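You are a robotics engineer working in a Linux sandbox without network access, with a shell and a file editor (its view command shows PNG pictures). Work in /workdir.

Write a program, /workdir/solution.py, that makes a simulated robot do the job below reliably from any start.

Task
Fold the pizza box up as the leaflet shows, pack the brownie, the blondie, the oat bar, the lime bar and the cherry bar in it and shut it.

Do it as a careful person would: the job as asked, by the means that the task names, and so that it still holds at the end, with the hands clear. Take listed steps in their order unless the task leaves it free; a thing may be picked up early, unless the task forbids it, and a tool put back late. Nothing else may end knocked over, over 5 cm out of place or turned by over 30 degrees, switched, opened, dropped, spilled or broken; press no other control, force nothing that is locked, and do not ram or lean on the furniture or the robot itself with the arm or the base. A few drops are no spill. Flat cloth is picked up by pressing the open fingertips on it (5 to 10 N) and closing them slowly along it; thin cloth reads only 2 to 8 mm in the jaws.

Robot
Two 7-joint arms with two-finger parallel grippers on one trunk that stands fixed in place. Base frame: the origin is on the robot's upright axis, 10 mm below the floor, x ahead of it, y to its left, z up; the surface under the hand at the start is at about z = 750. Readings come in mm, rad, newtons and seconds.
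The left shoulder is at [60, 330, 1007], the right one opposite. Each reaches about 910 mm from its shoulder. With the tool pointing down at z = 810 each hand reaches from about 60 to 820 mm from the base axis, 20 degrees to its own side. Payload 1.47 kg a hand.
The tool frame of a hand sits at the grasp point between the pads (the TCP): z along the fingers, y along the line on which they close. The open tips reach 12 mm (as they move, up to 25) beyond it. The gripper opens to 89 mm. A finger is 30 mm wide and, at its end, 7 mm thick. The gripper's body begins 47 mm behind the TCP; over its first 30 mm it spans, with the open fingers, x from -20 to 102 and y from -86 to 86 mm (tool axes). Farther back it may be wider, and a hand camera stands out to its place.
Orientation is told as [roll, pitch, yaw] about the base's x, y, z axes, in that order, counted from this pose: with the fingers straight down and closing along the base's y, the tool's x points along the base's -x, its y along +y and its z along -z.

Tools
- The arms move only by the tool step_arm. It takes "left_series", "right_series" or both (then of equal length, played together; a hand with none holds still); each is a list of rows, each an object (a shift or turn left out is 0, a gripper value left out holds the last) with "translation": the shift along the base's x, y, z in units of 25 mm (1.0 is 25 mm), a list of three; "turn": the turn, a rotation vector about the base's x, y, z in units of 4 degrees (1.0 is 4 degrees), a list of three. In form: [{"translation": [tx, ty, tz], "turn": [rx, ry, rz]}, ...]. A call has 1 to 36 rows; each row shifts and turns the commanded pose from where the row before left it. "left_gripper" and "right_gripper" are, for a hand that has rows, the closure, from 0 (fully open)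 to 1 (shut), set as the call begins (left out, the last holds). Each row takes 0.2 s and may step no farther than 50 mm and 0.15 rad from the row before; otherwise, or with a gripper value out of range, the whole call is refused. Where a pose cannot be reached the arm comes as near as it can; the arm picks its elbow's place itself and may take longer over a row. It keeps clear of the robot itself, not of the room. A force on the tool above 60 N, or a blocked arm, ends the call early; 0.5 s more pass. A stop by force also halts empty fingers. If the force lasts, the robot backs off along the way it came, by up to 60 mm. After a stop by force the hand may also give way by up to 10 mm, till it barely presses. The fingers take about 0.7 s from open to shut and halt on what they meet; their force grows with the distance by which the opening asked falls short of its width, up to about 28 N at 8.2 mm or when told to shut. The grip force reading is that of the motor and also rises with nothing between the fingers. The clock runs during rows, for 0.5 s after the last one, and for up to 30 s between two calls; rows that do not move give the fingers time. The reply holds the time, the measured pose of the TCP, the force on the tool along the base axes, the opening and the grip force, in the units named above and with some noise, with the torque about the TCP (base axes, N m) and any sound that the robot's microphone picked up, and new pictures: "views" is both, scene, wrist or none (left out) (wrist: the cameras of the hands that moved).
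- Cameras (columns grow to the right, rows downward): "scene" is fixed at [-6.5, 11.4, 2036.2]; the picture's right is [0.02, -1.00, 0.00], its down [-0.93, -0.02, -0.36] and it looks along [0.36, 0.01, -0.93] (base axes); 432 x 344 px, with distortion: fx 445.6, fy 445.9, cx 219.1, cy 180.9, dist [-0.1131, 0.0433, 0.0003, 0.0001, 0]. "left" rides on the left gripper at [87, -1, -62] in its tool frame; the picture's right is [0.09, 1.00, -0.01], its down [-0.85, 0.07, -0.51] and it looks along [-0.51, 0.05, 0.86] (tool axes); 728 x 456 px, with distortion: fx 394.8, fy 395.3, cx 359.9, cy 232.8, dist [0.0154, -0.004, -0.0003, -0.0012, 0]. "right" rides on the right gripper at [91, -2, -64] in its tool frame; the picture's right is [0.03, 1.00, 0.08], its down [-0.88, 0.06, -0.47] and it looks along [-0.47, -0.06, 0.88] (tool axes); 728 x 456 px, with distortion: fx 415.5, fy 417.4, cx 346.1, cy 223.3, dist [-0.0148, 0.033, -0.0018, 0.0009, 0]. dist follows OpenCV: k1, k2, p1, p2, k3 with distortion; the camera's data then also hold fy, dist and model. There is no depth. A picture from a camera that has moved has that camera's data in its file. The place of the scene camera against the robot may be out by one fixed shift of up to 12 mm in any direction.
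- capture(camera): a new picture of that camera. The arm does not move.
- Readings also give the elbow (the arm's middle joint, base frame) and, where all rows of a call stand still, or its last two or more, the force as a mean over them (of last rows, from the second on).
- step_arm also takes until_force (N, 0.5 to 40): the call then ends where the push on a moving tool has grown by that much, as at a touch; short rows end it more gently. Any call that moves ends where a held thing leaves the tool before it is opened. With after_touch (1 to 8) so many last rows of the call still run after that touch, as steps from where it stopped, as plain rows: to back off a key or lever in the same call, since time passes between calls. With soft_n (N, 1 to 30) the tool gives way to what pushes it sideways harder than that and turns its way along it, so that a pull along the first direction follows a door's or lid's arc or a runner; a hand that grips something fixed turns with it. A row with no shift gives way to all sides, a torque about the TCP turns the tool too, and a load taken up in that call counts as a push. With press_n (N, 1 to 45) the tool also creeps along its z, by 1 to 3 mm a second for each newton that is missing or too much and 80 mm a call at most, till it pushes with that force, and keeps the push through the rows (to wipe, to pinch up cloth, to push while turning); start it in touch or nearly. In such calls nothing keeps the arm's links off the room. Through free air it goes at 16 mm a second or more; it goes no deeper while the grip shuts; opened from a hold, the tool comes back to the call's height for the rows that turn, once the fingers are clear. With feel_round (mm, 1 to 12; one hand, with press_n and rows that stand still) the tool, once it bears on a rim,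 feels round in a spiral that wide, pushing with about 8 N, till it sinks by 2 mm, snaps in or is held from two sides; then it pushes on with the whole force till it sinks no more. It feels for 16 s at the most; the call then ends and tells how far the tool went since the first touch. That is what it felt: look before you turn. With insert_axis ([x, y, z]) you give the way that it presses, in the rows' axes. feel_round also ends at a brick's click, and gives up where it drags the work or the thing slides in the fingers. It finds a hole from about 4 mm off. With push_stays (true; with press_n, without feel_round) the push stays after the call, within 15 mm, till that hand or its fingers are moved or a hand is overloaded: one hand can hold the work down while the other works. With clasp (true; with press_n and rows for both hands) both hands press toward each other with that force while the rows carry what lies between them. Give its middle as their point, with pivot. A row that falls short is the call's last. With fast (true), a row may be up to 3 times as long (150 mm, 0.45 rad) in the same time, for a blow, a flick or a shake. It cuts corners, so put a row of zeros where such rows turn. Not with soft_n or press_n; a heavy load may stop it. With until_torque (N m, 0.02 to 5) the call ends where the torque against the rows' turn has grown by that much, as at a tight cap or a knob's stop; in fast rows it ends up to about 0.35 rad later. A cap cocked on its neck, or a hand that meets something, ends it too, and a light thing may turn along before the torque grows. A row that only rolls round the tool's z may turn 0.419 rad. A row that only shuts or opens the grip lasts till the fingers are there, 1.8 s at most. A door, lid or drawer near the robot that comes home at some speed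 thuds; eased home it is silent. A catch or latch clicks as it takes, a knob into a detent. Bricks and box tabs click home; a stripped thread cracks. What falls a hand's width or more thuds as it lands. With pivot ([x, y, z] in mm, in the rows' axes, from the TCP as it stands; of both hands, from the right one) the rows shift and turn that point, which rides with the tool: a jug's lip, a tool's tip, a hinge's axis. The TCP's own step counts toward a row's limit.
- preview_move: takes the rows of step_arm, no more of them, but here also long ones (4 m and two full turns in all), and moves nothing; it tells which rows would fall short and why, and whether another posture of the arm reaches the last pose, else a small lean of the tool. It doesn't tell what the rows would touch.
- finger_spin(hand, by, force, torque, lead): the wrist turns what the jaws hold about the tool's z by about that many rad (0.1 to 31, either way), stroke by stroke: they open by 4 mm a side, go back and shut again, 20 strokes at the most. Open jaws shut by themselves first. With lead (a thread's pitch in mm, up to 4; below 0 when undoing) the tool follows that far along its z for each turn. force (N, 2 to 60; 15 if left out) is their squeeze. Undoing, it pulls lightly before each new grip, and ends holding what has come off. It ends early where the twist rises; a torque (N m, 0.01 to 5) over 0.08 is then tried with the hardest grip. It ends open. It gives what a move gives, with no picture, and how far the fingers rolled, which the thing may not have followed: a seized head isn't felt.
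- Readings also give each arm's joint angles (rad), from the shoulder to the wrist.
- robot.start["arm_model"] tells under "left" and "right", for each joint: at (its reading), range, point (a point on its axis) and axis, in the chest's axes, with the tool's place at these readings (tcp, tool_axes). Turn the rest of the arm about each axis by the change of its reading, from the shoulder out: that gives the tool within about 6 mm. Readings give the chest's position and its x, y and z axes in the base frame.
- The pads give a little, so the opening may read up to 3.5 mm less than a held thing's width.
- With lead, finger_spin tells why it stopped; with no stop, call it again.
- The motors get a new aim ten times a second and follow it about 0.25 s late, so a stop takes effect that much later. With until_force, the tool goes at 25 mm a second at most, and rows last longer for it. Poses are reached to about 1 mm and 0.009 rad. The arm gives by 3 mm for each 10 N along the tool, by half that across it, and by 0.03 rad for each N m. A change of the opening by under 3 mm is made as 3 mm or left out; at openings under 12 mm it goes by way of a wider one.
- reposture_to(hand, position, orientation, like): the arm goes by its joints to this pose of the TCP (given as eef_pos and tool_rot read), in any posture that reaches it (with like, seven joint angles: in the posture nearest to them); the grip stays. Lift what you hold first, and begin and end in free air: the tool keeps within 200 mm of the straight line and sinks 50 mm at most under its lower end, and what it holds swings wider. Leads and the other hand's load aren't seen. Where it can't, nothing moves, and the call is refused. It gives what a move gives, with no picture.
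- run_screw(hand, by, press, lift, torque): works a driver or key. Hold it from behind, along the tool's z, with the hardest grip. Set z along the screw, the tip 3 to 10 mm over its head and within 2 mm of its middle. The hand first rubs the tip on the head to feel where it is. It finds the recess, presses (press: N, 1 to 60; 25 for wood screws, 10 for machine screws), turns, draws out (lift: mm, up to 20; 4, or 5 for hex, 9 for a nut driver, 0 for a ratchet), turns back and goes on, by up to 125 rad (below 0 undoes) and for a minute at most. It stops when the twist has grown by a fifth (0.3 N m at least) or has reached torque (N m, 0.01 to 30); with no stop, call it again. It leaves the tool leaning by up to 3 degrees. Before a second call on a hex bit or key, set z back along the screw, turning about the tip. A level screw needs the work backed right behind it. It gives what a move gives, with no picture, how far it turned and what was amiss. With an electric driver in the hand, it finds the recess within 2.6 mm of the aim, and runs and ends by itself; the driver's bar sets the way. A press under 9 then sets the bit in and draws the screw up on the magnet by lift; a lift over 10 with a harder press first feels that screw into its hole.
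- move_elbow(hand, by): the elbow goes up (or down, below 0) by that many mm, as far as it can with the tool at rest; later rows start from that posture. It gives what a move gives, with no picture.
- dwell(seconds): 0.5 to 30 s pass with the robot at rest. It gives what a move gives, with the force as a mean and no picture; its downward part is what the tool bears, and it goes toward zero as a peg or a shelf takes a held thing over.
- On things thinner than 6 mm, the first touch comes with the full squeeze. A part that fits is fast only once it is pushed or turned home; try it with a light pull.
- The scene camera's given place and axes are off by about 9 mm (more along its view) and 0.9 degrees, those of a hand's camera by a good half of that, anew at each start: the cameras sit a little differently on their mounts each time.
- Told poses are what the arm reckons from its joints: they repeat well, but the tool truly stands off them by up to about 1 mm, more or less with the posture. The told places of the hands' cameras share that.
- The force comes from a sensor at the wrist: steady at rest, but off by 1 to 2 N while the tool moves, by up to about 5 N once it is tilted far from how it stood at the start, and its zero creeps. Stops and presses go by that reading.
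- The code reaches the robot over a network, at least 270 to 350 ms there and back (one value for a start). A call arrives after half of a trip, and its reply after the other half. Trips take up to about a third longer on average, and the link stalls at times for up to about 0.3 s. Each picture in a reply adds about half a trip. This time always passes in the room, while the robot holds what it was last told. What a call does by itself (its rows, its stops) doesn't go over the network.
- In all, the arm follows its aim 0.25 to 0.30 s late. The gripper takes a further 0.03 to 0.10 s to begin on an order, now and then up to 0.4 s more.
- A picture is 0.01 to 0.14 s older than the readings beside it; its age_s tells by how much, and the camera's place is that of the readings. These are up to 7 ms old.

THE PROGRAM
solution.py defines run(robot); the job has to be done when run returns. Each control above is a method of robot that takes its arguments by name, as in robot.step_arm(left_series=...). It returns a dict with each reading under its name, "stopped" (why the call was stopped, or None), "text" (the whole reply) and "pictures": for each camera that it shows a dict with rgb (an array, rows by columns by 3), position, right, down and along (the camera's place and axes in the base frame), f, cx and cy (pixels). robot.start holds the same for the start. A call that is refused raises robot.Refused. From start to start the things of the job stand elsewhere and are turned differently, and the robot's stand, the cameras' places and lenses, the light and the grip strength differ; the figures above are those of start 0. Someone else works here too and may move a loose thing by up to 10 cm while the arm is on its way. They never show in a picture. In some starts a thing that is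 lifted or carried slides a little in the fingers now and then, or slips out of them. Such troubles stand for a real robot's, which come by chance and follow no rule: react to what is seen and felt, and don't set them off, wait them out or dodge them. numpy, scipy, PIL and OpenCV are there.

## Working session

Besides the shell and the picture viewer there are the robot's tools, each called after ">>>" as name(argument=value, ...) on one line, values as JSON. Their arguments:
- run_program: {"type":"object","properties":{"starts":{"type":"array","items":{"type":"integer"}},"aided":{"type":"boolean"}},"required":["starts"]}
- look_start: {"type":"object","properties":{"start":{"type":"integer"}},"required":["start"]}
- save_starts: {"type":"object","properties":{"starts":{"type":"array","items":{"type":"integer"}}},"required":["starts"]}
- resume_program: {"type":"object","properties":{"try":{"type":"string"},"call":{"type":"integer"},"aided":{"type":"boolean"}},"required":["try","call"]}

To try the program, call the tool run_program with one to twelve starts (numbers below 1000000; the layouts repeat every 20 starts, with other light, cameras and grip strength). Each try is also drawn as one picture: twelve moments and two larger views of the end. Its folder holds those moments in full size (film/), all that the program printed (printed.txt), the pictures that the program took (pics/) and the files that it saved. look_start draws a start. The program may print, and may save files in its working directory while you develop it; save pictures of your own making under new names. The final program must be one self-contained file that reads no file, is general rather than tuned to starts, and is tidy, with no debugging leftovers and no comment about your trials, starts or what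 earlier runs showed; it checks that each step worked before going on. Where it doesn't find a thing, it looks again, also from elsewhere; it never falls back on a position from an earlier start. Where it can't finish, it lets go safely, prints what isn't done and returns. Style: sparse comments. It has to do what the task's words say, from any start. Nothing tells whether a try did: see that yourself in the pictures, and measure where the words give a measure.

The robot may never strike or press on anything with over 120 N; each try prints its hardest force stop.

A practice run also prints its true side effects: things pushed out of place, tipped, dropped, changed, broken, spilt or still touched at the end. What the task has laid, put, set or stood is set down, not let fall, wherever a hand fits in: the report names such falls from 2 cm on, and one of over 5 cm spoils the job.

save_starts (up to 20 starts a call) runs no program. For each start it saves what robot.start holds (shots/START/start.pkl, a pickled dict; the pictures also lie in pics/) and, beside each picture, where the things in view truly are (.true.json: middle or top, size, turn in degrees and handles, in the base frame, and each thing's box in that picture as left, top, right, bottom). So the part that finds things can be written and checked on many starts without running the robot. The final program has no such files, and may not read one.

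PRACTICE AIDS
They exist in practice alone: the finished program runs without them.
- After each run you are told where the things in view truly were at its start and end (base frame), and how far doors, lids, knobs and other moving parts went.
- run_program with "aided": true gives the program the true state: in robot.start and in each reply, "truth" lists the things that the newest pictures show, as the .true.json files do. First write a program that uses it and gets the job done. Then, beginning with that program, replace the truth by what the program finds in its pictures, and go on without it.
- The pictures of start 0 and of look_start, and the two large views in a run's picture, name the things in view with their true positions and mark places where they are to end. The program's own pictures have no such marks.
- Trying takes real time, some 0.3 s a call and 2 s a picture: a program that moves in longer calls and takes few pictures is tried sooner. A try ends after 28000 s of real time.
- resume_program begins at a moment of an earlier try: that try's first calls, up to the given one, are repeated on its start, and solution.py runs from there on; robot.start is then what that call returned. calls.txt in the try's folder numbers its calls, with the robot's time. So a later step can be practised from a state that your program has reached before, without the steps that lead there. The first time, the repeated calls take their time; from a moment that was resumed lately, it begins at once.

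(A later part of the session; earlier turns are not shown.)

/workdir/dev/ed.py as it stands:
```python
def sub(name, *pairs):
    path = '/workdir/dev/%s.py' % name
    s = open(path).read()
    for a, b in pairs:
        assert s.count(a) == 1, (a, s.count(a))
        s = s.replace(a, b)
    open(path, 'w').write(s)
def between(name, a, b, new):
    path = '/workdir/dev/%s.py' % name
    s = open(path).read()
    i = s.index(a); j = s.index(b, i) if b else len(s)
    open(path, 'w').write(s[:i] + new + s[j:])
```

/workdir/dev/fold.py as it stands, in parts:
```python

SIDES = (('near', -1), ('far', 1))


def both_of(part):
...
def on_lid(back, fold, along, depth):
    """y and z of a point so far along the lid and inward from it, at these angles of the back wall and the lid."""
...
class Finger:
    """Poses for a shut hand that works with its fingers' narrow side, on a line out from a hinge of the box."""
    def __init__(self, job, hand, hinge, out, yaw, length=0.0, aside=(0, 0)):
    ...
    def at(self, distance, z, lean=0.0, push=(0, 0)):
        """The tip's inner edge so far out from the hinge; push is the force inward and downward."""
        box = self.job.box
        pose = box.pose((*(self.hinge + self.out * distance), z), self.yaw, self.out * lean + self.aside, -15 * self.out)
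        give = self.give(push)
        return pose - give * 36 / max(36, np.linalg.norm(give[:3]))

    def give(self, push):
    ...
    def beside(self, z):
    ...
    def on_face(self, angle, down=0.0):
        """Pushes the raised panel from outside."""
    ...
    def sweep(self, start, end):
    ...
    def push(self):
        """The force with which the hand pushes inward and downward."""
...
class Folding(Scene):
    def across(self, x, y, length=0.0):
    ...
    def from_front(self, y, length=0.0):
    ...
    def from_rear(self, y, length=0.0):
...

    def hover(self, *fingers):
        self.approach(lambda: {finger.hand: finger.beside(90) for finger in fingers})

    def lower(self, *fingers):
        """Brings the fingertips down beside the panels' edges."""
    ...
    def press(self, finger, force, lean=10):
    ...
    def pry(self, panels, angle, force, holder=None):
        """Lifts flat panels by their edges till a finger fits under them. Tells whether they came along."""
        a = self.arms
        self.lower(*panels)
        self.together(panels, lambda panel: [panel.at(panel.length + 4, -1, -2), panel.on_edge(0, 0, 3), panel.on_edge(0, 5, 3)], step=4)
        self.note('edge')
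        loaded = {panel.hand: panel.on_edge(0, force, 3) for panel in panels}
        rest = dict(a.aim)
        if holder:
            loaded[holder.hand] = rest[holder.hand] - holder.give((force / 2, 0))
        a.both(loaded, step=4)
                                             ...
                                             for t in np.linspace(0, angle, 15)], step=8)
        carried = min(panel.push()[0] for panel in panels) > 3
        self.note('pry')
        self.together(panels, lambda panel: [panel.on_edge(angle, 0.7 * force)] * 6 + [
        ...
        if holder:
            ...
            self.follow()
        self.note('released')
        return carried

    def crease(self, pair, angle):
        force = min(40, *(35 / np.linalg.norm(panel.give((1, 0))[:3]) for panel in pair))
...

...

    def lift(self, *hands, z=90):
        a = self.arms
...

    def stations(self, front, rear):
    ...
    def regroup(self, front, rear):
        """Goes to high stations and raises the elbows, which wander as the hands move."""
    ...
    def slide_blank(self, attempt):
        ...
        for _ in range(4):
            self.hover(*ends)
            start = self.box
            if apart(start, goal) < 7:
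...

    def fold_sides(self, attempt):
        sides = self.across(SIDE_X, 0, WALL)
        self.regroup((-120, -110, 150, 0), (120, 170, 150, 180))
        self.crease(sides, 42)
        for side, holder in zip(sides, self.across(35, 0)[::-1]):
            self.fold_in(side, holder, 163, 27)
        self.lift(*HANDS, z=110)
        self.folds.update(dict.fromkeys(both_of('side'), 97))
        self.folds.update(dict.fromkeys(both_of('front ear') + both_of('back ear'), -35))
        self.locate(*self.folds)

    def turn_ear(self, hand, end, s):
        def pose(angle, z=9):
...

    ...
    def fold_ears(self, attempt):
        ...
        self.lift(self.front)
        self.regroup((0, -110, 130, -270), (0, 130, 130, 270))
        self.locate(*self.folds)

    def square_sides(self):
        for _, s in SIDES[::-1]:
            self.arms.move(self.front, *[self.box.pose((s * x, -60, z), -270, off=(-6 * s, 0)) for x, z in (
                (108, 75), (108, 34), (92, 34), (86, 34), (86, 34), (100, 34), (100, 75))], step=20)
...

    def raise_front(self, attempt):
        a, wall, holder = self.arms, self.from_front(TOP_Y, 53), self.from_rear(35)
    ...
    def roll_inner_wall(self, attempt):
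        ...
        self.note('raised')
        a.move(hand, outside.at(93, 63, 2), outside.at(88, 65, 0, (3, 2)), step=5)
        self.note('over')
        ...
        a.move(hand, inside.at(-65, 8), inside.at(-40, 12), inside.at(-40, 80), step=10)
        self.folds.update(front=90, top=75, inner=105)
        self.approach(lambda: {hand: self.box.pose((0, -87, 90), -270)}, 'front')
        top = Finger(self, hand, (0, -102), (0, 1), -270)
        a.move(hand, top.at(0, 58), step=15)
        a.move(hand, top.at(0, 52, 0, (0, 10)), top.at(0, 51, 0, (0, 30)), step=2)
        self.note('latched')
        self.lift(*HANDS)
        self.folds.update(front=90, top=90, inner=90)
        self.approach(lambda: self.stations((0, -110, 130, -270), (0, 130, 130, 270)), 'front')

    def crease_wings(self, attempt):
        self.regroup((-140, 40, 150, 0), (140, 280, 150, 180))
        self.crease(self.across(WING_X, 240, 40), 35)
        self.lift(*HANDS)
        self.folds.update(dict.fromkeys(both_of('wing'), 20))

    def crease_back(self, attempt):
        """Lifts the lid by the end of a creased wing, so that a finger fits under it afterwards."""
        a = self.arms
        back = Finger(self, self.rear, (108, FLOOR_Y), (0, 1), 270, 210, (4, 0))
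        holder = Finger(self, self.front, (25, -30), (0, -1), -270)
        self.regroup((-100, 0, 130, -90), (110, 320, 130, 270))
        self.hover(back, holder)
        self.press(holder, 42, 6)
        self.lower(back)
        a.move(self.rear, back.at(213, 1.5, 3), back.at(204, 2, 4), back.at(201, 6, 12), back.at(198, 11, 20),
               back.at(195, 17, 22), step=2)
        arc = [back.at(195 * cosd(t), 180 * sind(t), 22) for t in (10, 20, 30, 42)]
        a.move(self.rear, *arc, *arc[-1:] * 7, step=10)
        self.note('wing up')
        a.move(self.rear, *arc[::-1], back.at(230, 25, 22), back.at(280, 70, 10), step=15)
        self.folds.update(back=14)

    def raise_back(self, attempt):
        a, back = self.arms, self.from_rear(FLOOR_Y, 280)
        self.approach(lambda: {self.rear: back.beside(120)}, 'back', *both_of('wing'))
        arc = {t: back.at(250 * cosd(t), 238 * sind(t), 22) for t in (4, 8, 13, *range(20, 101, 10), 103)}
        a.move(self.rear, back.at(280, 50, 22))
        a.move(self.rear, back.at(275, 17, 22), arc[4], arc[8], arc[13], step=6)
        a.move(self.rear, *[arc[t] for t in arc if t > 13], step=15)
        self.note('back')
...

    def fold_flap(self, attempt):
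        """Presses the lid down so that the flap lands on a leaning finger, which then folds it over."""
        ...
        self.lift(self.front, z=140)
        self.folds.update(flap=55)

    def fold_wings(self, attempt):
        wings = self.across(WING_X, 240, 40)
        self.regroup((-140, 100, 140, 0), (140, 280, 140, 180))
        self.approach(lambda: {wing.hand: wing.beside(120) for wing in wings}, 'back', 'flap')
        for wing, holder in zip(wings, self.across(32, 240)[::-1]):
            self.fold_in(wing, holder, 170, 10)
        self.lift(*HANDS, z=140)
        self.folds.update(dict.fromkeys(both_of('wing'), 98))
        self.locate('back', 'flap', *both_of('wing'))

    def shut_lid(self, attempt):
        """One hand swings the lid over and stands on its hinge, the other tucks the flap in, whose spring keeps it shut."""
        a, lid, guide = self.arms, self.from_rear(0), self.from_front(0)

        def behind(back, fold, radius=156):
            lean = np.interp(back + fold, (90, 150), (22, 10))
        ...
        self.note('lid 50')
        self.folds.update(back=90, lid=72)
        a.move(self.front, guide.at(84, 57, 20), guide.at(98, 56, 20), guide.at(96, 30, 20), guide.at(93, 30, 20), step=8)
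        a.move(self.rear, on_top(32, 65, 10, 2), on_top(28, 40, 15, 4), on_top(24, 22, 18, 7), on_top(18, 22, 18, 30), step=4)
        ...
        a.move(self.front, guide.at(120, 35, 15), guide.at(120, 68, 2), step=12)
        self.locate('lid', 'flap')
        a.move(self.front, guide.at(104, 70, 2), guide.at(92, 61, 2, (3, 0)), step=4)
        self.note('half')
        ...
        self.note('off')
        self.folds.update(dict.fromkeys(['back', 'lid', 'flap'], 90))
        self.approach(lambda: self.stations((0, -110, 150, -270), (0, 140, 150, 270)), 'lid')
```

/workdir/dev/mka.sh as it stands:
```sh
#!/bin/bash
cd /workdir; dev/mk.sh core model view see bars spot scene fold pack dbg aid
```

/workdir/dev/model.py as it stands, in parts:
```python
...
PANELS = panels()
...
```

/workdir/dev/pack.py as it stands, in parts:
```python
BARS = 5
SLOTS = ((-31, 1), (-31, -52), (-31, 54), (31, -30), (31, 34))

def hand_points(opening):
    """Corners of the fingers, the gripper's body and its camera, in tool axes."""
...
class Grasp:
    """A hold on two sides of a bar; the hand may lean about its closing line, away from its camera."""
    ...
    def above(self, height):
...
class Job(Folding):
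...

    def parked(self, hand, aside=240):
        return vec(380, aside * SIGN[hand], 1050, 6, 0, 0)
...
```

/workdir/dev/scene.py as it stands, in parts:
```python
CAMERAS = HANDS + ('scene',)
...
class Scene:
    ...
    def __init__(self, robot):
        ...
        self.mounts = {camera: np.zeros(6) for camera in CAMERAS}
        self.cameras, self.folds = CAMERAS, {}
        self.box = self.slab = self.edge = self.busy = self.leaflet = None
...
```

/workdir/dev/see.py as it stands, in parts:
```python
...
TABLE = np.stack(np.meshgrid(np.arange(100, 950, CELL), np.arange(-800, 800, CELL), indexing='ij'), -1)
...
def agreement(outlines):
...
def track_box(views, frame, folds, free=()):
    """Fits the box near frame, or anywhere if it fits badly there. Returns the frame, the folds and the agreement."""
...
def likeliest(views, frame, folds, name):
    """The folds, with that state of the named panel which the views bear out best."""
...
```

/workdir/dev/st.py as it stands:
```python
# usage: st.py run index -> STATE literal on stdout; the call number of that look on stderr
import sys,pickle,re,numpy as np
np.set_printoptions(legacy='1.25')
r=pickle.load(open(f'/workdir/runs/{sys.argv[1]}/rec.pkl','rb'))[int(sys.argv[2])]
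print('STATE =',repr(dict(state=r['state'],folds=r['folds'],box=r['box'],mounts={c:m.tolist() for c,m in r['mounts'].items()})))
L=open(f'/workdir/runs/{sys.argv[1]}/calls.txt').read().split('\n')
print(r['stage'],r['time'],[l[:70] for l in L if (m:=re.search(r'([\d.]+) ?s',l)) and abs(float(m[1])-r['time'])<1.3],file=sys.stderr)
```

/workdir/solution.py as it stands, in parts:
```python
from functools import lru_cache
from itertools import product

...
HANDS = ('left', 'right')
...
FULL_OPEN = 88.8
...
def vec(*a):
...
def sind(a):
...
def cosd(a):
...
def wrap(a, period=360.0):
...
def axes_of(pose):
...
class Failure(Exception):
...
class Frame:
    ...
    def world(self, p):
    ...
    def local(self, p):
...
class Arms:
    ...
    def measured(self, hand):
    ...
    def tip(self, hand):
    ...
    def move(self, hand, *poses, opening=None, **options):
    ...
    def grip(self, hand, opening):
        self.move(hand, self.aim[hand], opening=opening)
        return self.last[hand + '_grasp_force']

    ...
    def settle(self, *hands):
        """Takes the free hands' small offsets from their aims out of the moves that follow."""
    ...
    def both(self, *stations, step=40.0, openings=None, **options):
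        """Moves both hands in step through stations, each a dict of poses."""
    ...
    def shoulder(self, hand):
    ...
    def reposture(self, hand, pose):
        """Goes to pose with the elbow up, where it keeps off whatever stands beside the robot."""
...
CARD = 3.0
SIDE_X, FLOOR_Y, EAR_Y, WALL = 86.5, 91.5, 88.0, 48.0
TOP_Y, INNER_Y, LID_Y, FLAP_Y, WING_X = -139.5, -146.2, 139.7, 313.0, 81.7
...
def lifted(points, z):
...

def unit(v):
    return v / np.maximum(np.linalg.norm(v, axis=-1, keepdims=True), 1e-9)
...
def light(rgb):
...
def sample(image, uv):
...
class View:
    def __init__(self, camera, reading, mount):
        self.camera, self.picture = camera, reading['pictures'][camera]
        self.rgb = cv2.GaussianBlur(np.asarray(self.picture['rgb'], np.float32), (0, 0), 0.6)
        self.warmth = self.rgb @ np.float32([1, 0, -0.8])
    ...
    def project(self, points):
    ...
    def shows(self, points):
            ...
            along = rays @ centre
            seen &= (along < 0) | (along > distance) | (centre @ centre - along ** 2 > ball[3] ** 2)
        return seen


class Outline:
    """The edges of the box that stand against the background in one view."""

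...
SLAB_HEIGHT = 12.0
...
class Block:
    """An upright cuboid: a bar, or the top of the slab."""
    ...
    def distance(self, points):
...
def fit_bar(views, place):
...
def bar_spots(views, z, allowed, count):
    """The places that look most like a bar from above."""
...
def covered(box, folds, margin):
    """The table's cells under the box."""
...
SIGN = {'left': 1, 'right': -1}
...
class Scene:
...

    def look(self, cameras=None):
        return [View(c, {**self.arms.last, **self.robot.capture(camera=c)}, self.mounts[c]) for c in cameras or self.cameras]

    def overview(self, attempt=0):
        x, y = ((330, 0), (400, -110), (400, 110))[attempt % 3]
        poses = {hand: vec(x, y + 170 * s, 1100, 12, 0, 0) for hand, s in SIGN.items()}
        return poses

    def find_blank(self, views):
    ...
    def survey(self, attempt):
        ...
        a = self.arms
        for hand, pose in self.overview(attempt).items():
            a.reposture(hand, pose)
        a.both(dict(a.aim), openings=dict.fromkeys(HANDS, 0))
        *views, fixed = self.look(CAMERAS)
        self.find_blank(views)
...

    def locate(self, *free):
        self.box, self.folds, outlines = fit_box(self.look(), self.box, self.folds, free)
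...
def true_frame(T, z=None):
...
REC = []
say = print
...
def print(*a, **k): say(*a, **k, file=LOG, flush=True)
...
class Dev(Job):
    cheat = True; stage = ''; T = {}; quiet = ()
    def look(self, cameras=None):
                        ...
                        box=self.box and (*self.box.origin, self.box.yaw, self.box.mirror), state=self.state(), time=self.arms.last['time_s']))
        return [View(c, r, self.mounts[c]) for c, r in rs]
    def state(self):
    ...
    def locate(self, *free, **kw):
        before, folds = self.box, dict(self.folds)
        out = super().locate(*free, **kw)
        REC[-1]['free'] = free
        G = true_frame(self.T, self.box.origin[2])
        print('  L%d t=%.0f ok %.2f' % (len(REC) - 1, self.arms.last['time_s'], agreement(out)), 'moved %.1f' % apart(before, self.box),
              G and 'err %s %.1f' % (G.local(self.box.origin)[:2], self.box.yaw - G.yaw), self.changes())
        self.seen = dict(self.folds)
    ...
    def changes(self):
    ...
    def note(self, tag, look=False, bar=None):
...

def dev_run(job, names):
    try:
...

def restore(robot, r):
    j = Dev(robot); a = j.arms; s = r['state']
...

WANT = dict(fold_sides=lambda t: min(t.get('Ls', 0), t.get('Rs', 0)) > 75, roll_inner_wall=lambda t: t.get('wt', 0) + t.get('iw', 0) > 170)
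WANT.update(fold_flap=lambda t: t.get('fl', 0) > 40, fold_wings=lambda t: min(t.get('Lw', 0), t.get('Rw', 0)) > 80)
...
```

```bash
cd /workdir && cp dev/fold.py dev/old_fold4.py && cp dev/pack.py dev/old_pack.py && python3 - <<'EOF'
import sys; sys.path.insert(0,'dev')
from ed import *
sub('core',("from functools import lru_cache\n","from contextlib import suppress\nfrom functools import lru_cache\n"))
sub('view',
("""    def __init__(self, camera, reading, mount):
        self.camera, self.picture = camera, reading['pictures'][camera]
""","""    def __init__(self, camera, reading, mount, tray=None):
        self.camera, self.picture, self.tray = camera, reading['pictures'][camera], tray
"""),
("""> ball[3] ** 2)
        return seen
""","""> ball[3] ** 2)
        if self.tray:
            at_rim = points + rays * (self.tray.origin[2] + WALL + CARD - points[..., 2:]) / rays[..., 2:]
            seen &= (inside_tray(self.tray, points) > 0) == (inside_tray(self.tray, at_rim) > 0)
        return seen
"""))
sub('model',("""def unit(v):""","""def inside_tray(box, points):
    \"\"\"How far points lie inside the four walls.\"\"\"
    return np.min(vec(85, 82) - np.abs(box.local(points)[..., :2]), -1)


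def unit(v):"""))
open('dev/see.py','a').write('''

def contrast_across(views, start, end, across):
    """The step in brightness that most of a line shows; plain card has next to none."""
    points = np.linspace(start, end, 12)[:, None] + np.linspace(-1, 1, 25)[:, None] * across
    steps = [np.ptp(light(sample(view.rgb, view.project(points))), axis=1) * view.shows(points).all(1) for view in views]
    return np.percentile(np.max(steps, 0), 30)
''')

sub('scene',
("""    def look(self, cameras=None):
        return [View(c, {**self.arms.last, **self.robot.capture(camera=c)}, self.mounts[c]) for c in cameras or self.cameras]
""","""    def look(self, cameras=None, tray=None):
        return [View(camera, {**self.arms.last, **self.robot.capture(camera=camera)}, self.mounts[camera], tray)
                for camera in cameras or self.cameras]

    def withdraw(self):
        \"\"\"Lets go and backs off the way the fingers point, the hand that holds the box down last.\"\"\"
        a = self.arms
        for hand in sorted(HANDS, key=lambda h: a.force(h)[2]):
            here, opening = a.measured(hand), a.opening(hand)
            clear = here - np.r_[axes_of(here)[:, 2] * np.clip(900 - here[2], 0, 130), 0, 0, 0]
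            with suppress(Failure):
                a.move(hand, here, opening=opening + 8 if opening > 10 else None, step=10)
            with suppress(Failure):
                a.move(hand, clear, vec(*clear[:2], max(clear[2], 1020), *clear[3:]), step=15)
"""),
("""    def overview(self, attempt=0):
        x, y = ((330, 0), (400, -110), (400, 110))[attempt % 3]
        poses = {hand: vec(x, y + 170 * s, 1100, 12, 0, 0) for hand, s in SIGN.items()}
        return poses
""","""    def overview(self, attempt):
        a, (x, y) = self.arms, ((330, 0), (400, -110), (400, 110))[attempt % 3]
        poses = {hand: vec(x, y + 170 * s, 1100, 12, 0, 0) for hand, s in SIGN.items()}
        if attempt:
            with suppress(Failure):
                a.both(poses)
        for hand in HANDS:
            a.reposture(hand, poses[hand])
        a.both(poses, openings=dict.fromkeys(HANDS, 0))

    def recover(self, attempt):
        self.withdraw()
        if self.busy is not None:
            self.overview(attempt)
            self.locate('front', 'back')
"""),
("""        for hand, pose in self.overview(attempt).items():
            a.reposture(hand, pose)
        a.both(dict(a.aim), openings=dict.fromkeys(HANDS, 0))
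""","""        self.overview(attempt)
"""))
between('scene','    def locate(',None,'''    def locate(self, *names):
        """Looks where the box lies now and how the named panels stand."""
        views, box, folds = self.look(), self.box, self.folds
        for _ in range(2 if names else 1):
            for name in names:
                folds = likeliest(views, box, folds, name)
            box, folds, self.match = track_box(views, box, folds, names + ('lid',) * ('back' in names))
        if self.match < 0.3:
            raise Failure('the box is not to be seen')
        self.box, self.folds = box, folds
        return views

    def approach(self, station, *names):
        """Takes hands to the poses that station gives, again if the box turns out to lie elsewhere."""
        for _ in range(4):
            poses = station()
            self.arms.both(poses)
            views = self.locate(*names)
            if all(np.linalg.norm(pose[:3] - poses[hand][:3]) < 8 for hand, pose in station().items()):
                return views
        raise Failure('the box does not lie still')

    def expect(self, names, least, most=180):
        for name in names:
            if not least <= self.folds[name] <= most:
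                raise Failure(f'the {name} stands at {self.folds[name]:.0f} degrees')
''')

sub('fold',
("SIDES = (('near', -1), ('far', 1))\n","SIDES = (('near', -1), ('far', 1))\nCREASED, UPRIGHT = 7, 60\n"),
("pose - give * 36 / max(36,","pose - give * 34 / max(34,"),
("""    def hover(self, *fingers):
        self.approach(lambda: {finger.hand: finger.beside(90) for finger in fingers})
""","""    def hover(self, fingers, *names, z=90):
        self.approach(lambda: {finger.hand: finger.beside(z) for finger in fingers}, *names)

    def inspect(self, *names):
        return self.approach(lambda: self.stations((0, -110, 130, -270), (0, 130, 130, 270)), *names)
"""),
("""        \"\"\"Lifts flat panels by their edges till a finger fits under them. Tells whether they came along.\"\"\"""",
"""        \"\"\"Lifts flat panels by their edges, so far that a finger fits under them afterwards.\"\"\""""),
("""        carried = min(panel.push()[0] for panel in panels) > 3
""",""),
("""        self.note('released')
        return carried
""","""        self.note('released')
"""),
("            self.hover(*ends)\n","            self.hover(ends)\n"))
between('fold','    def crease(self','    def lift(self','''    def crease(self, part, x, y, length, angle, force):
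        """Squeezes two flat panels up against each other. One that is folded already only backs the other."""
        names, pair = both_of(part), self.across(x, y, length)
        self.hover(pair, *names)
        bends = [self.folds[name] for name in names]
        if min(bends) > CREASED + 3:
            return
        for panel, bend in zip(pair, bends):
            if bend > UPRIGHT:
                panel.length = 2
            elif bend > CREASED + 3:
                self.arms.move(panel.hand, *[panel.at(length - 22, z) for z in (70, 2, 2, 2, 70)], step=8)
        self.pry(pair, angle, min(force, *(33 / np.linalg.norm(panel.give((1, 0))[:3]) for panel in pair)))
        self.lift(*HANDS)
        self.hover(pair, *names)
        self.expect(names, CREASED)

    def fold_over(self, panel, holder, most, force):
        """Folds a raised panel far over and lets the crease set, since it springs back nearly half way."""
        a = self.arms
        a.both({holder.hand: holder.at(0, 120, 10), panel.hand: panel.at(panel.length + 7, 120, 3)})
        self.press(holder, 42)
        a.move(panel.hand, *[panel.at(panel.length + 7, z, 3) for z in (70, 40, 20, 10, 5, 2.5)])
        a.move(panel.hand, *panel.sweep(12, most - 5), panel.on_face(most, force), step=8)
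        self.robot.dwell(seconds=3.5)
        self.note('flat')
        a.move(panel.hand, *panel.sweep(60, most - 5)[::-1], panel.at(30, 75), step=15)
        self.lift(*HANDS, z=120)

''')
between('fold','    def fold_sides(self','    def turn_ear(','''    def fold_sides(self, attempt):
        names, sides = both_of('side'), self.across(SIDE_X, 0, WALL)
        self.regroup((-120, -110, 150, 0), (120, 170, 150, 180))
        self.crease('side', SIDE_X, 0, WALL, 42, 40)
        for (at, _), side, holder in zip(SIDES, sides, self.across(35, 0)[::-1]):
            self.fold_over(side, holder, 163, 27)
            self.folds.update({f'{at} side': 93, f'{at} front ear': -43, f'{at} back ear': -43})
        self.hover(sides, *names, z=120)
        self.expect(names, UPRIGHT)
        self.folds.update(dict.fromkeys(names, 93))

''')
sub('fold',
("""        self.locate(*self.folds)
        for hand, holder, end, part""","""        self.locate()
        for hand, holder, end, part"""),
("""        self.regroup((0, -110, 130, -270), (0, 130, 130, 270))
        self.locate(*self.folds)
""","""        self.regroup((0, -110, 130, -270), (0, 130, 130, 270))
        views, F = self.inspect()[:2], self.box
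        for s, end in product((-1, 1), repeat=2):
            if contrast_across(views, F.world((45 * s, 86 * end, 45)), F.world((62 * s, 87 * end, 47)), 8 * F.axes[:, 1]) < 0.12:
                raise Failure('an ear is not folded in')
"""))
between('fold','    def raise_front(self',"        a.move(hand, outside.at(93, 63, 2)",'''    def raise_front(self):
        """Creases the front wall by swinging the inner wall up, then stands it up with a finger below their joint."""
        a, hand = self.arms, self.front
        inner, wall, holder = self.from_front(TOP_Y, 53), self.from_front(-FLOOR_Y), self.from_rear(35)
        self.press(holder, 48)
        self.square_sides()
        self.hover([inner], 'front', z=100)
        self.anchor = holder.hand, self.box.local(a.tip(holder.hand))
        if self.folds['front'] + self.folds.get('inner', 0) < 12:
            self.pry([inner], 44, 21, holder)
        if self.folds['front'] < 25:
            arc = [wall.at(92 * cosd(t), 87 * sind(t), min(4 + t, 15)) for t in (4, 10, 16, 22, *range(30, 101, 10))]
            a.move(hand, wall.at(107, 5, 8), step=10)
            a.move(hand, *arc, *arc[-1:] * 8, step=10)
            self.note('raised')
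            a.move(hand, *arc[:3:-1], step=15)
            self.note('raised')
        a.move(hand, wall.at(90, 35, 20), wall.at(75, 20, 22), wall.at(45, 20, 22), step=12)
        a.move(hand, *[wall.at(42 * cosd(t) + sind(t), 43 * sind(t), min(22, 50 - t / 2), (4, 0)) for t in range(40, 91, 10)],
               step=6)
        self.note('raised')

    def roll_inner_wall(self):
        """Bends the wall's top over, takes the inner wall down to the floor and pushes its foot to the slots."""
        a, hand = self.arms, self.front
        outside, inside = (Finger(self, hand, (0, 0), (0, s), -270) for s in (-1, 1))
''')
between('fold',"        self.folds.update(front=90, top=75, inner=105)","    def fold_flap(",'''        self.folds.update(front=90, top=75, inner=105)

    def fold_front(self, attempt):
        a, top = self.arms, Finger(self, self.front, (0, -102), (0, 1), -270)
        if attempt:
            self.inspect('front')
        if self.folds.get('front', 0) < 80:
            self.raise_front()
            self.roll_inner_wall()
        self.hover([top], 'front')
        self.expect(['front'], 80)
        a.move(self.front, top.at(0, 58), step=15)
        a.move(self.front, top.at(0, 52, 0, (0, 10)), top.at(0, 51, 0, (0, 30)), step=2)
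        self.note('latched')
        self.lift(*HANDS)
        self.folds.update(front=90, top=90, inner=90)
        self.inspect('front')
        self.expect(['front'], 80)
        self.folds.update(front=90, top=90, inner=90)

    def lid_height(self):
        return on_lid(self.folds['back'], self.folds['lid'], 212, 0)[1]

    def lift_by_wing(self):
        """Lifts the lid by the end of a creased wing, so that a finger fits under it afterwards."""
        a, back = self.arms, Finger(self, self.rear, (108, FLOOR_Y), (0, 1), 270, 210, (4, 0))
        self.lower(back)
        a.move(self.rear, back.at(213, 1.5, 3), back.at(204, 2, 4), back.at(201, 6, 12), back.at(198, 11, 20),
               back.at(195, 17, 22), step=2)
        arc = [back.at(195 * cosd(t), 180 * sind(t), 22) for t in (10, 20, 30, 42)]
        a.move(self.rear, *arc, *arc[-1:] * 7, step=10)
        self.note('wing up')
        a.move(self.rear, *arc[::-1], back.at(230, 25, 22), back.at(280, 70, 10), step=15)
        self.folds.update(back=8)

    def raise_back(self, attempt):
        """Stands the back wall up, which creases it, and lays the lid open again."""
        a, back, holder = self.arms, self.from_rear(FLOOR_Y, 280), Finger(self, self.front, (25, -30), (0, -1), -270)
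        flat = not attempt or self.lid_height() < 25
        if flat:
            self.regroup((-140, 40, 150, 0), (140, 280, 150, 180))
            self.crease('wing', WING_X, 240, 40, 38, 34)
        self.regroup((-100, 0, 130, -90), (110, 320, 130, 270))
        self.approach(lambda: self.stations((25, -50, 90, -270), (108, 322, 90, 270)))
        self.press(holder, 42, 6)
        if flat:
            self.lift_by_wing()
        self.hover([back], 'back', z=120)
        if self.lid_height() < 20:
            raise Failure('the lid lies too flat to get under it')
        arc = [back.at(250 * cosd(t), 238 * sind(t), 22) for t in (4, 8, 13, *range(20, 111, 10))]
        a.move(self.rear, back.at(280, 50, 22))
        a.move(self.rear, back.at(275, 17, 22), *arc[:3], step=6)
        a.move(self.rear, *arc[3:], step=15)
        self.note('back')
        a.move(self.rear, *arc[:4:-1], back.at(280, 150, 10), step=25)
        a.move(self.rear, back.at(280, 250), back.at(140, 250))
        a.move(self.rear, *[back.at(215 * cosd(t) - 30, 7 + 215 * sind(t), 8) for t in (55, 45, 35, 25, 15, *[8] * 12)], step=20)
        self.note('lid down')
        a.move(self.rear, back.at(170, 130, 8), step=15)
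        self.lift(self.front, z=110)
        self.folds.update(back=8)

''')
sub('fold',
("""        self.folds.update(flap=55)
""","""        self.folds.update(flap=54)
        self.regroup((-140, 100, 140, 0), (140, 280, 140, 180))
        self.hover(self.across(WING_X, 240, 40), 'back', 'flap', z=120)
        self.expect(['flap'], 35)
"""))
between('fold',"    def fold_wings(","    def shut_lid(",'''    def fold_wings(self, attempt):
        names, wings = both_of('wing'), self.across(WING_X, 240, 40)
        if attempt:
            self.regroup((-140, 100, 140, 0), (140, 280, 140, 180))
            self.hover(wings, 'back', z=120)
        for name, wing, holder in zip(names, wings, self.across(32, 240)[::-1]):
            self.fold_over(wing, holder, 170, 10)
            self.folds[name] = 101
        self.hover(wings, 'back', *names, z=140)
        self.expect(names, UPRIGHT)
        self.folds.update(dict.fromkeys(names, 101))
        self.regroup((-100, -20, 150, -90), (60, 200, 150, 240))
        self.inspect('back')

''')
sub('fold',("""        self.locate('lid', 'flap')
""",""),("""        self.folds.update(back=90, lid=72)
""",""),
("""        self.folds.update(dict.fromkeys(['back', 'lid', 'flap'], 90))
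        self.approach(lambda: self.stations((0, -110, 150, -270), (0, 140, 150, 270)), 'lid')""",
"""        self.folds.update(back=88, lid=94)
        self.lift(*HANDS, z=250)
        self.approach(lambda: self.stations((-80, -110, 200, 0), (80, 90, 200, 180)), 'back')
        self.expect(['back', 'lid'], 83)"""))

between('pack',"SLOTS =","def hand_points","SLOTS = [(-31, 0), (-31, -53), (-31, 53), (31, -31), (31, 31), *product((-35, -31, 0, 31, 35), range(-56, 57, 4))]\nCARRY = 70\n\n\n")
between('pack',"    def parked(",None,'''    def bars_at(self, views, allowed, height):
        bars, missing = [], BARS - len(self.packed)
        for spot in bar_spots(views, self.box.origin[2] + height, allowed, missing + 3):
            foot = height if height == CARD or self.slab.distance(spot) < 3 else 0
            bar = fit_bar(views, vec(*spot, self.box.origin[2] + foot))
            if bar.quality > 0.5 and all(other.distance(bar.place) > 10 for other in bars + self.packed):
                bars.append(bar)
        return sorted(bars, key=lambda bar: -bar.quality)[:missing]

    def loose_bars(self, attempt):
        """The bars that lie outside the box and, if some are missing there, those that have slipped into it."""
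        x, aside = ((380, 240), (450, 150), (330, 320))[attempt % 3]
        self.arms.both({hand: vec(x, aside * s, 1050, 6, 0, 0) for hand, s in SIGN.items()},
                       openings=dict.fromkeys(HANDS, FULL_OPEN))
        views, cells = self.look(tray=self.box), lifted(TABLE, 0)
        near = (self.slab.distance(TABLE) < 150) | (inside_tray(self.box, cells) > -130)
        bars = self.bars_at(views, near & ~covered(self.box, self.folds, 10) & (self.leaflet.local(cells)[..., 0] < -10),
                            SLAB_HEIGHT)
        if len(bars) + len(self.packed) == BARS:
            return bars, []
        vacant = np.all([inside_tray(self.box, cells) > 15] + [bar.distance(TABLE) > 15 for bar in self.packed], 0)
        return bars, self.bars_at(views, vacant, CARD)[:1]

    def clearance(self, grasp, bars):
        pose = grasp.above(0)
        points = pose[:3] + hand_points(grasp.opening) @ axes_of(pose).T
        x, y, z = self.box.local(points).T
        rim_height = 53 + np.maximum(0, y - FLOOR_Y) * self.lid_height() / 260
        gaps = [0.5 * z - self.leaflet.local(points)[:, 0] - 8,
                np.max([np.abs(x) - 90, np.abs(y - 110) - 205, z - rim_height, inside_tray(self.box, points)], 0) - 3]
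        gaps += [np.maximum(bar.distance(points), 3 * (points[:, 2] - bar.place[2] - bar.size[2]))
                 for bar in bars if bar is not grasp.bar]
        return np.min(gaps)

    def choose_grasp(self, wanted, bars):
        a, options = self.arms, [(-np.inf, 0, None)]
        for bar, (hand, s), quarter, lean in product(wanted, SIGN.items(), range(4), (0, 10, 18, 26, 34)):
            azimuth = a.azimuth(hand, bar.place)
            twist = (s * (bar.frame.yaw + 90 * quarter - azimuth)) % 360
            grasp = Grasp(hand, bar, azimuth + s * twist, lean)
            pose = grasp.above(0)
            stretch = np.linalg.norm(pose[:2] - 260 * axes_of(pose)[:2, 2] - a.shoulder(hand))
            gap = self.clearance(grasp, bars)
            if 25 < twist < 325 and stretch < 695 and gap > -3:
                options.append((min(gap, 10) - lean / 8 - stretch / 100 - abs(twist - 180) / 300, len(options), grasp))
        return max(options)[2]

    def free_slot(self, bars):
        taken = vec(*product((-23, 0, 23), repeat=2), *product((-34, 34), (-15, 0, 15)))

        def room(slot):
            return min([2] + [bar.distance(self.box.world(lifted(taken + slot, 0))).min() for bar in bars])

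        slot = max(SLOTS, key=room)
        if room(slot) < -2:
            raise Failure('no place is free in the box')
        return slot

    def squeeze(self, grasp):
        """Shuts the fingers in small steps till they hold the bar lightly."""
        a, opening = self.arms, grasp.bar.size[0] + 0.5
        for _ in range(7):
            force = a.grip(grasp.hand, opening)
            self.note('grip %.1f' % (opening - grasp.bar.size[0]))
            if force > 2.2:
                return
            a.grip(grasp.hand, opening + 4)
            opening -= np.clip((3.3 - force) / 1.6, 0.7, 1.8)
        raise Failure('the fingers found no bar')

    def holds(self, hand):
        return self.arms.last[hand + '_grasp_force'] > 0.8

    def pick(self, grasp):
        a, hand, F = self.arms, grasp.hand, self.box
        a.move(HANDS[hand == 'left'], vec(380, -390 if hand == 'left' else 340, 1050, 6, 0, 0))
        a.move(hand, grasp.pose(F.world((*np.clip(F.local(grasp.bar.place)[:2], -150, (110, 150)), 230)), grasp.yaw),
               opening=grasp.opening)
        a.move(hand, grasp.above(150), grasp.above(60))
        bar = fit_bar(self.look(tray=F), grasp.bar.place)
        self.note('hover', bar=bar)
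        if bar.quality < 0.5 or np.linalg.norm(bar.place - grasp.bar.place) > 6:
            raise Failure('the bar is no longer where it was seen')
        grasp.yaw += wrap(bar.frame.yaw - grasp.yaw, 90)
        grasp.bar = bar
        a.move(hand, grasp.above(28))
        a.settle(hand)
        a.move(hand, grasp.above(0), until_force=4)
        self.squeeze(grasp)

    def set_down(self, grasp, place, yaw):
        a, hand = self.arms, grasp.hand
        a.move(hand, grasp.pose(place + (0, 0, 62), yaw), grasp.pose(place + (0, 0, 33), yaw), step=12)
        a.settle(hand)
        a.move(hand, grasp.pose(place, yaw), touch=True, until_force=6)
        self.note('set')
        if a.measured(hand)[2] - grasp.pose(place, yaw)[2] > 8 or not self.holds(hand):
            raise Failure('the bar was not set down')
        a.grip(hand, a.opening(hand) + 8)
        a.move(hand, grasp.pose(place + (0, 0, 37), yaw), step=10)
        a.move(hand, grasp.pose(place + (0, 0, 127), yaw))

    def carry_in(self, grasp, x, y):
        a, hand, F = self.arms, grasp.hand, self.box
        off_lid = grasp.lean > 5 and y > 10
        yaw = (270 if off_lid else 90) if hand == self.rear else (-90 if off_lid else -270)
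        start = F.local(grasp.bar.place)
        a.move(hand, grasp.above(CARRY - start[2]), grasp.pose(F.world((min(start[0], 170), 0, CARRY)), grasp.yaw), step=20)
        turns = np.linspace(grasp.yaw, F.yaw + F.mirror * yaw, 6)
        a.move(hand, *[grasp.pose(F.world((x, min(y, 10), CARRY)), t) for t in turns],
               grasp.pose(F.world((x, y, CARRY)), turns[-1]), step=20)
        with suppress(Failure):
            self.locate()
        if np.linalg.norm(self.box.origin - F.origin) < 6:
            self.box = F
        place = self.box.world((x, y, CARD))
        self.set_down(grasp, place, self.box.yaw + F.mirror * yaw)
        return Block(*place, self.box.yaw, grasp.bar.size)

    def pack_bar(self, attempt):
        a = self.arms
        outside, strays = self.loose_bars(attempt)
        bars = outside + strays + self.packed
        grasp = self.choose_grasp(strays or outside, bars)
        if not grasp:
            if not strays:
                raise Failure('no bar can be reached' if outside else 'no more bars are to be seen')
            self.packed += strays
            return
        slot = self.free_slot([bar for bar in bars if bar is not grasp.bar])
        self.pick(grasp)
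        try:
            bar = self.carry_in(grasp, *slot)
        except Failure:
            if self.holds(grasp.hand):
                self.lift(grasp.hand)
                a.move(grasp.hand, grasp.above(80), step=20)
                self.set_down(grasp, grasp.bar.place, grasp.yaw)
            raise
        seen = fit_bar(self.look(tray=self.box), bar.place)
        self.note('packed', bar=seen)
        if seen.quality < 0.25:
            raise Failure('the bar is not to be seen in its place')
        self.packed.append(bar)
        self.lift(grasp.hand, z=230)
''')
open('dev/main.py','w').write('''

STEPS = [('find the box', 'survey'), ('slide it into reach', 'slide_blank'), ('fold the sides up', 'fold_sides'),
         ('fold the ears in', 'fold_ears'), ('fold and lock the front wall', 'fold_front'),
         ('fold the back wall up', 'raise_back'), ('fold the flap in', 'fold_flap'), ('fold the wings in', 'fold_wings'),
         *[(f'pack bar {i + 1}', 'pack_bar') for i in range(BARS)], ('shut the lid', 'shut_lid')]
ATTEMPTS = 4


def carry_out(job, title, step):
    for attempt in range(ATTEMPTS):
        try:
            if attempt:
                job.recover(attempt)
            getattr(job, step)(attempt)
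            return True
        except (Failure, job.robot.Refused) as error:
            print(f'{title}: {error}')
    return False


def run(robot):
    job = Job(robot)
    for i, (title, step) in enumerate(STEPS):
        if not carry_out(job, title, step):
            job.withdraw()
            print('Not done:', ', '.join(title for title, _ in STEPS[i:]))
            return
    print('The box is folded, packed and shut.')
''')
sub('core',("        self.move(hand, self.aim[hand], opening=opening)\n","""        if self.move(hand, self.aim[hand], opening=opening, touch=True):
            self.move(hand, self.aim[hand], opening=opening)
"""))

sub('aid',
("    cheat = True;","    cheat = False;"),
("def look(self, cameras=None):","def look(self, cameras=None, tray=None):"),
("return [View(c, r, self.mounts[c]) for c, r in rs]","return [View(c, r, self.mounts[c], tray) for c, r in rs]"),
("""        out = super().locate(*free, **kw)
        REC[-1]['free'] = free""","""        try: out = super().locate(*free, **kw)
        except Failure: print('  L%d lost %.2f' % (len(REC) - 1, self.match)); raise
        finally: REC[-1]['free'] = free"""),
("agreement(out))","self.match)"),
("G.yaw), self.changes())","G.yaw), self.changes(), *['%s:%.0f' % (''.join(w[0] for w in n.split()), self.folds[n]) for n in free + ('lid',) * ('back' in free)])"))
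between('aid','def dev_run(','def restore(','''def dev_run(job, first=0, last=99):
    for title, step in STEPS[first:last + 1]:
        for attempt in range(ATTEMPTS):
            job.stage = step; print(step, attempt or '')
            try:
                if attempt: job.recover(attempt)
                getattr(job, step)(attempt)
                if step == 'survey' and job.T:
                    G = true_frame(job.T); print('  err', G.local(job.box.origin), job.cameras, 'slab', job.slab.place, job.slab.size, round(job.slab.quality, 2), 'edge', job.edge.origin[0], job.edge.yaw, 'leaflet', job.leaflet.origin[0], job.leaflet.yaw)
                break
            except Exception as e:
                say('FAILED', step, attempt, repr(e)[:110]); print('FAILED', repr(e)[:150], [(f.name, f.lineno) for f in traceback.extract_tb(e.__traceback__)][1:-2], [l[:400] for l in job.arms.last['text'].split('\\n') if 'reach' in l]); job.note('failed', True)
                if not isinstance(e, (Failure, job.robot.Refused)): attempt = 99; break
        else: attempt = 99
        if attempt == 99: say('GAVE UP'); job.withdraw(); break
    else: say('DONE')
    pickle.dump(REC, open('rec.pkl', 'wb'))


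''')
between('aid','WANT = dict',None,'')
EOF
cat dev/mk.sh; sed -i 's/pack dbg aid/pack main dbg aid/' dev/mka.sh
cat > dev/res.sh <<'EOS'
#!/bin/bash
# usage: res.sh RUN look first_step_index [last]   (0 survey 1 slide 2 sides 3 ears 4 front 5 back 6 flap 7 wings 8-12 bars 13 shut)
cd /workdir
(python3 dev/st.py $1 $2; echo "def run(robot): dev_run(restore(robot, STATE), $3, ${4:-99})") | dev/mka.sh
EOS
echo 'def run(robot): dev_run(Dev(robot))' | dev/mka.sh; python3 -m pyflakes solution.py 2>&1 | head; sed -n '/def roll_inner_wall/,/def fold_front/p' dev/fold.py | head -12
```

```text
#!/bin/bash
# usage: mk.sh files... <<< run body
cd /workdir; (for f in "$@"; do cat dev/$f.py; done; echo; echo; cat) > solution.py; python3 -m py_compile solution.py
python3.13: No module named pyflakes
    def roll_inner_wall(self):
        """Bends the wall's top over, takes the inner wall down to the floor and pushes its foot to the slots."""
        a, hand = self.arms, self.front
        outside, inside = (Finger(self, hand, (0, 0), (0, s), -270) for s in (-1, 1))
        a.move(hand, outside.at(93, 63, 2), outside.at(88, 65, 0, (3, 2)), step=5)
        self.note('over')
        a.move(hand, outside.at(84, 64, 0, (9, 7)), outside.at(79.5, 61, 0, (7, 10)), step=2)
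        self.note('over')
        a.move(hand, outside.at(76, 56, 0, (3, 14)), step=2)
        self.note('over')
        a.move(hand, *[outside.at(74, 51, 0, (3, 34))] * 6, step=2)
        self.note('over')
```

```bash
cd /workdir && python3 - <<'EOF'
import sys; sys.path.insert(0,'dev')
from ed import *
sub('fold',
("self.hover([inner], 'front', z=100)","self.hover([inner], z=100)"),
("if self.folds['front'] + self.folds.get('inner', 0) < 12:","if self.folds['front'] + self.folds['inner'] < 12:"),
("self.folds.get('front', 0) < 80","self.folds['front'] < 80"),
("    def shut_lid(self, attempt):","    def swing_lid(self):"),
("""        self.lift(*HANDS, z=250)
        self.approach(lambda: self.stations((-80, -110, 200, 0), (80, 90, 200, 180)), 'back')
""","""        self.lift(*HANDS, z=250)

    def shut_lid(self, attempt):
        if self.folds['lid'] < 83:
            self.swing_lid()
        self.approach(lambda: self.stations((-80, -150, 200, 0), (80, 130, 250, 180)), 'back')
"""))
sub('scene',("self.cameras, self.folds = CAMERAS, {}","self.cameras, self.folds = CAMERAS, dict.fromkeys(PANELS, 0)"))
sub('pack',("""        near = (self.slab.distance(TABLE) < 150) | (inside_tray(self.box, cells) > -130)
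        bars = self.bars_at(views, near & ~covered(self.box, self.folds, 10) & (self.leaflet.local(cells)[..., 0] < -10),
                            SLAB_HEIGHT)
""","""        near = (self.slab.distance(TABLE) < 170) & (self.leaflet.local(cells)[..., 0] < -10)
        bars = self.bars_at(views, near & ~covered(self.box, self.folds, 10), SLAB_HEIGHT)
"""))
EOF
echo 'def run(robot): dev_run(Dev(robot))' | dev/mka.sh
```

```text
(no output)
```

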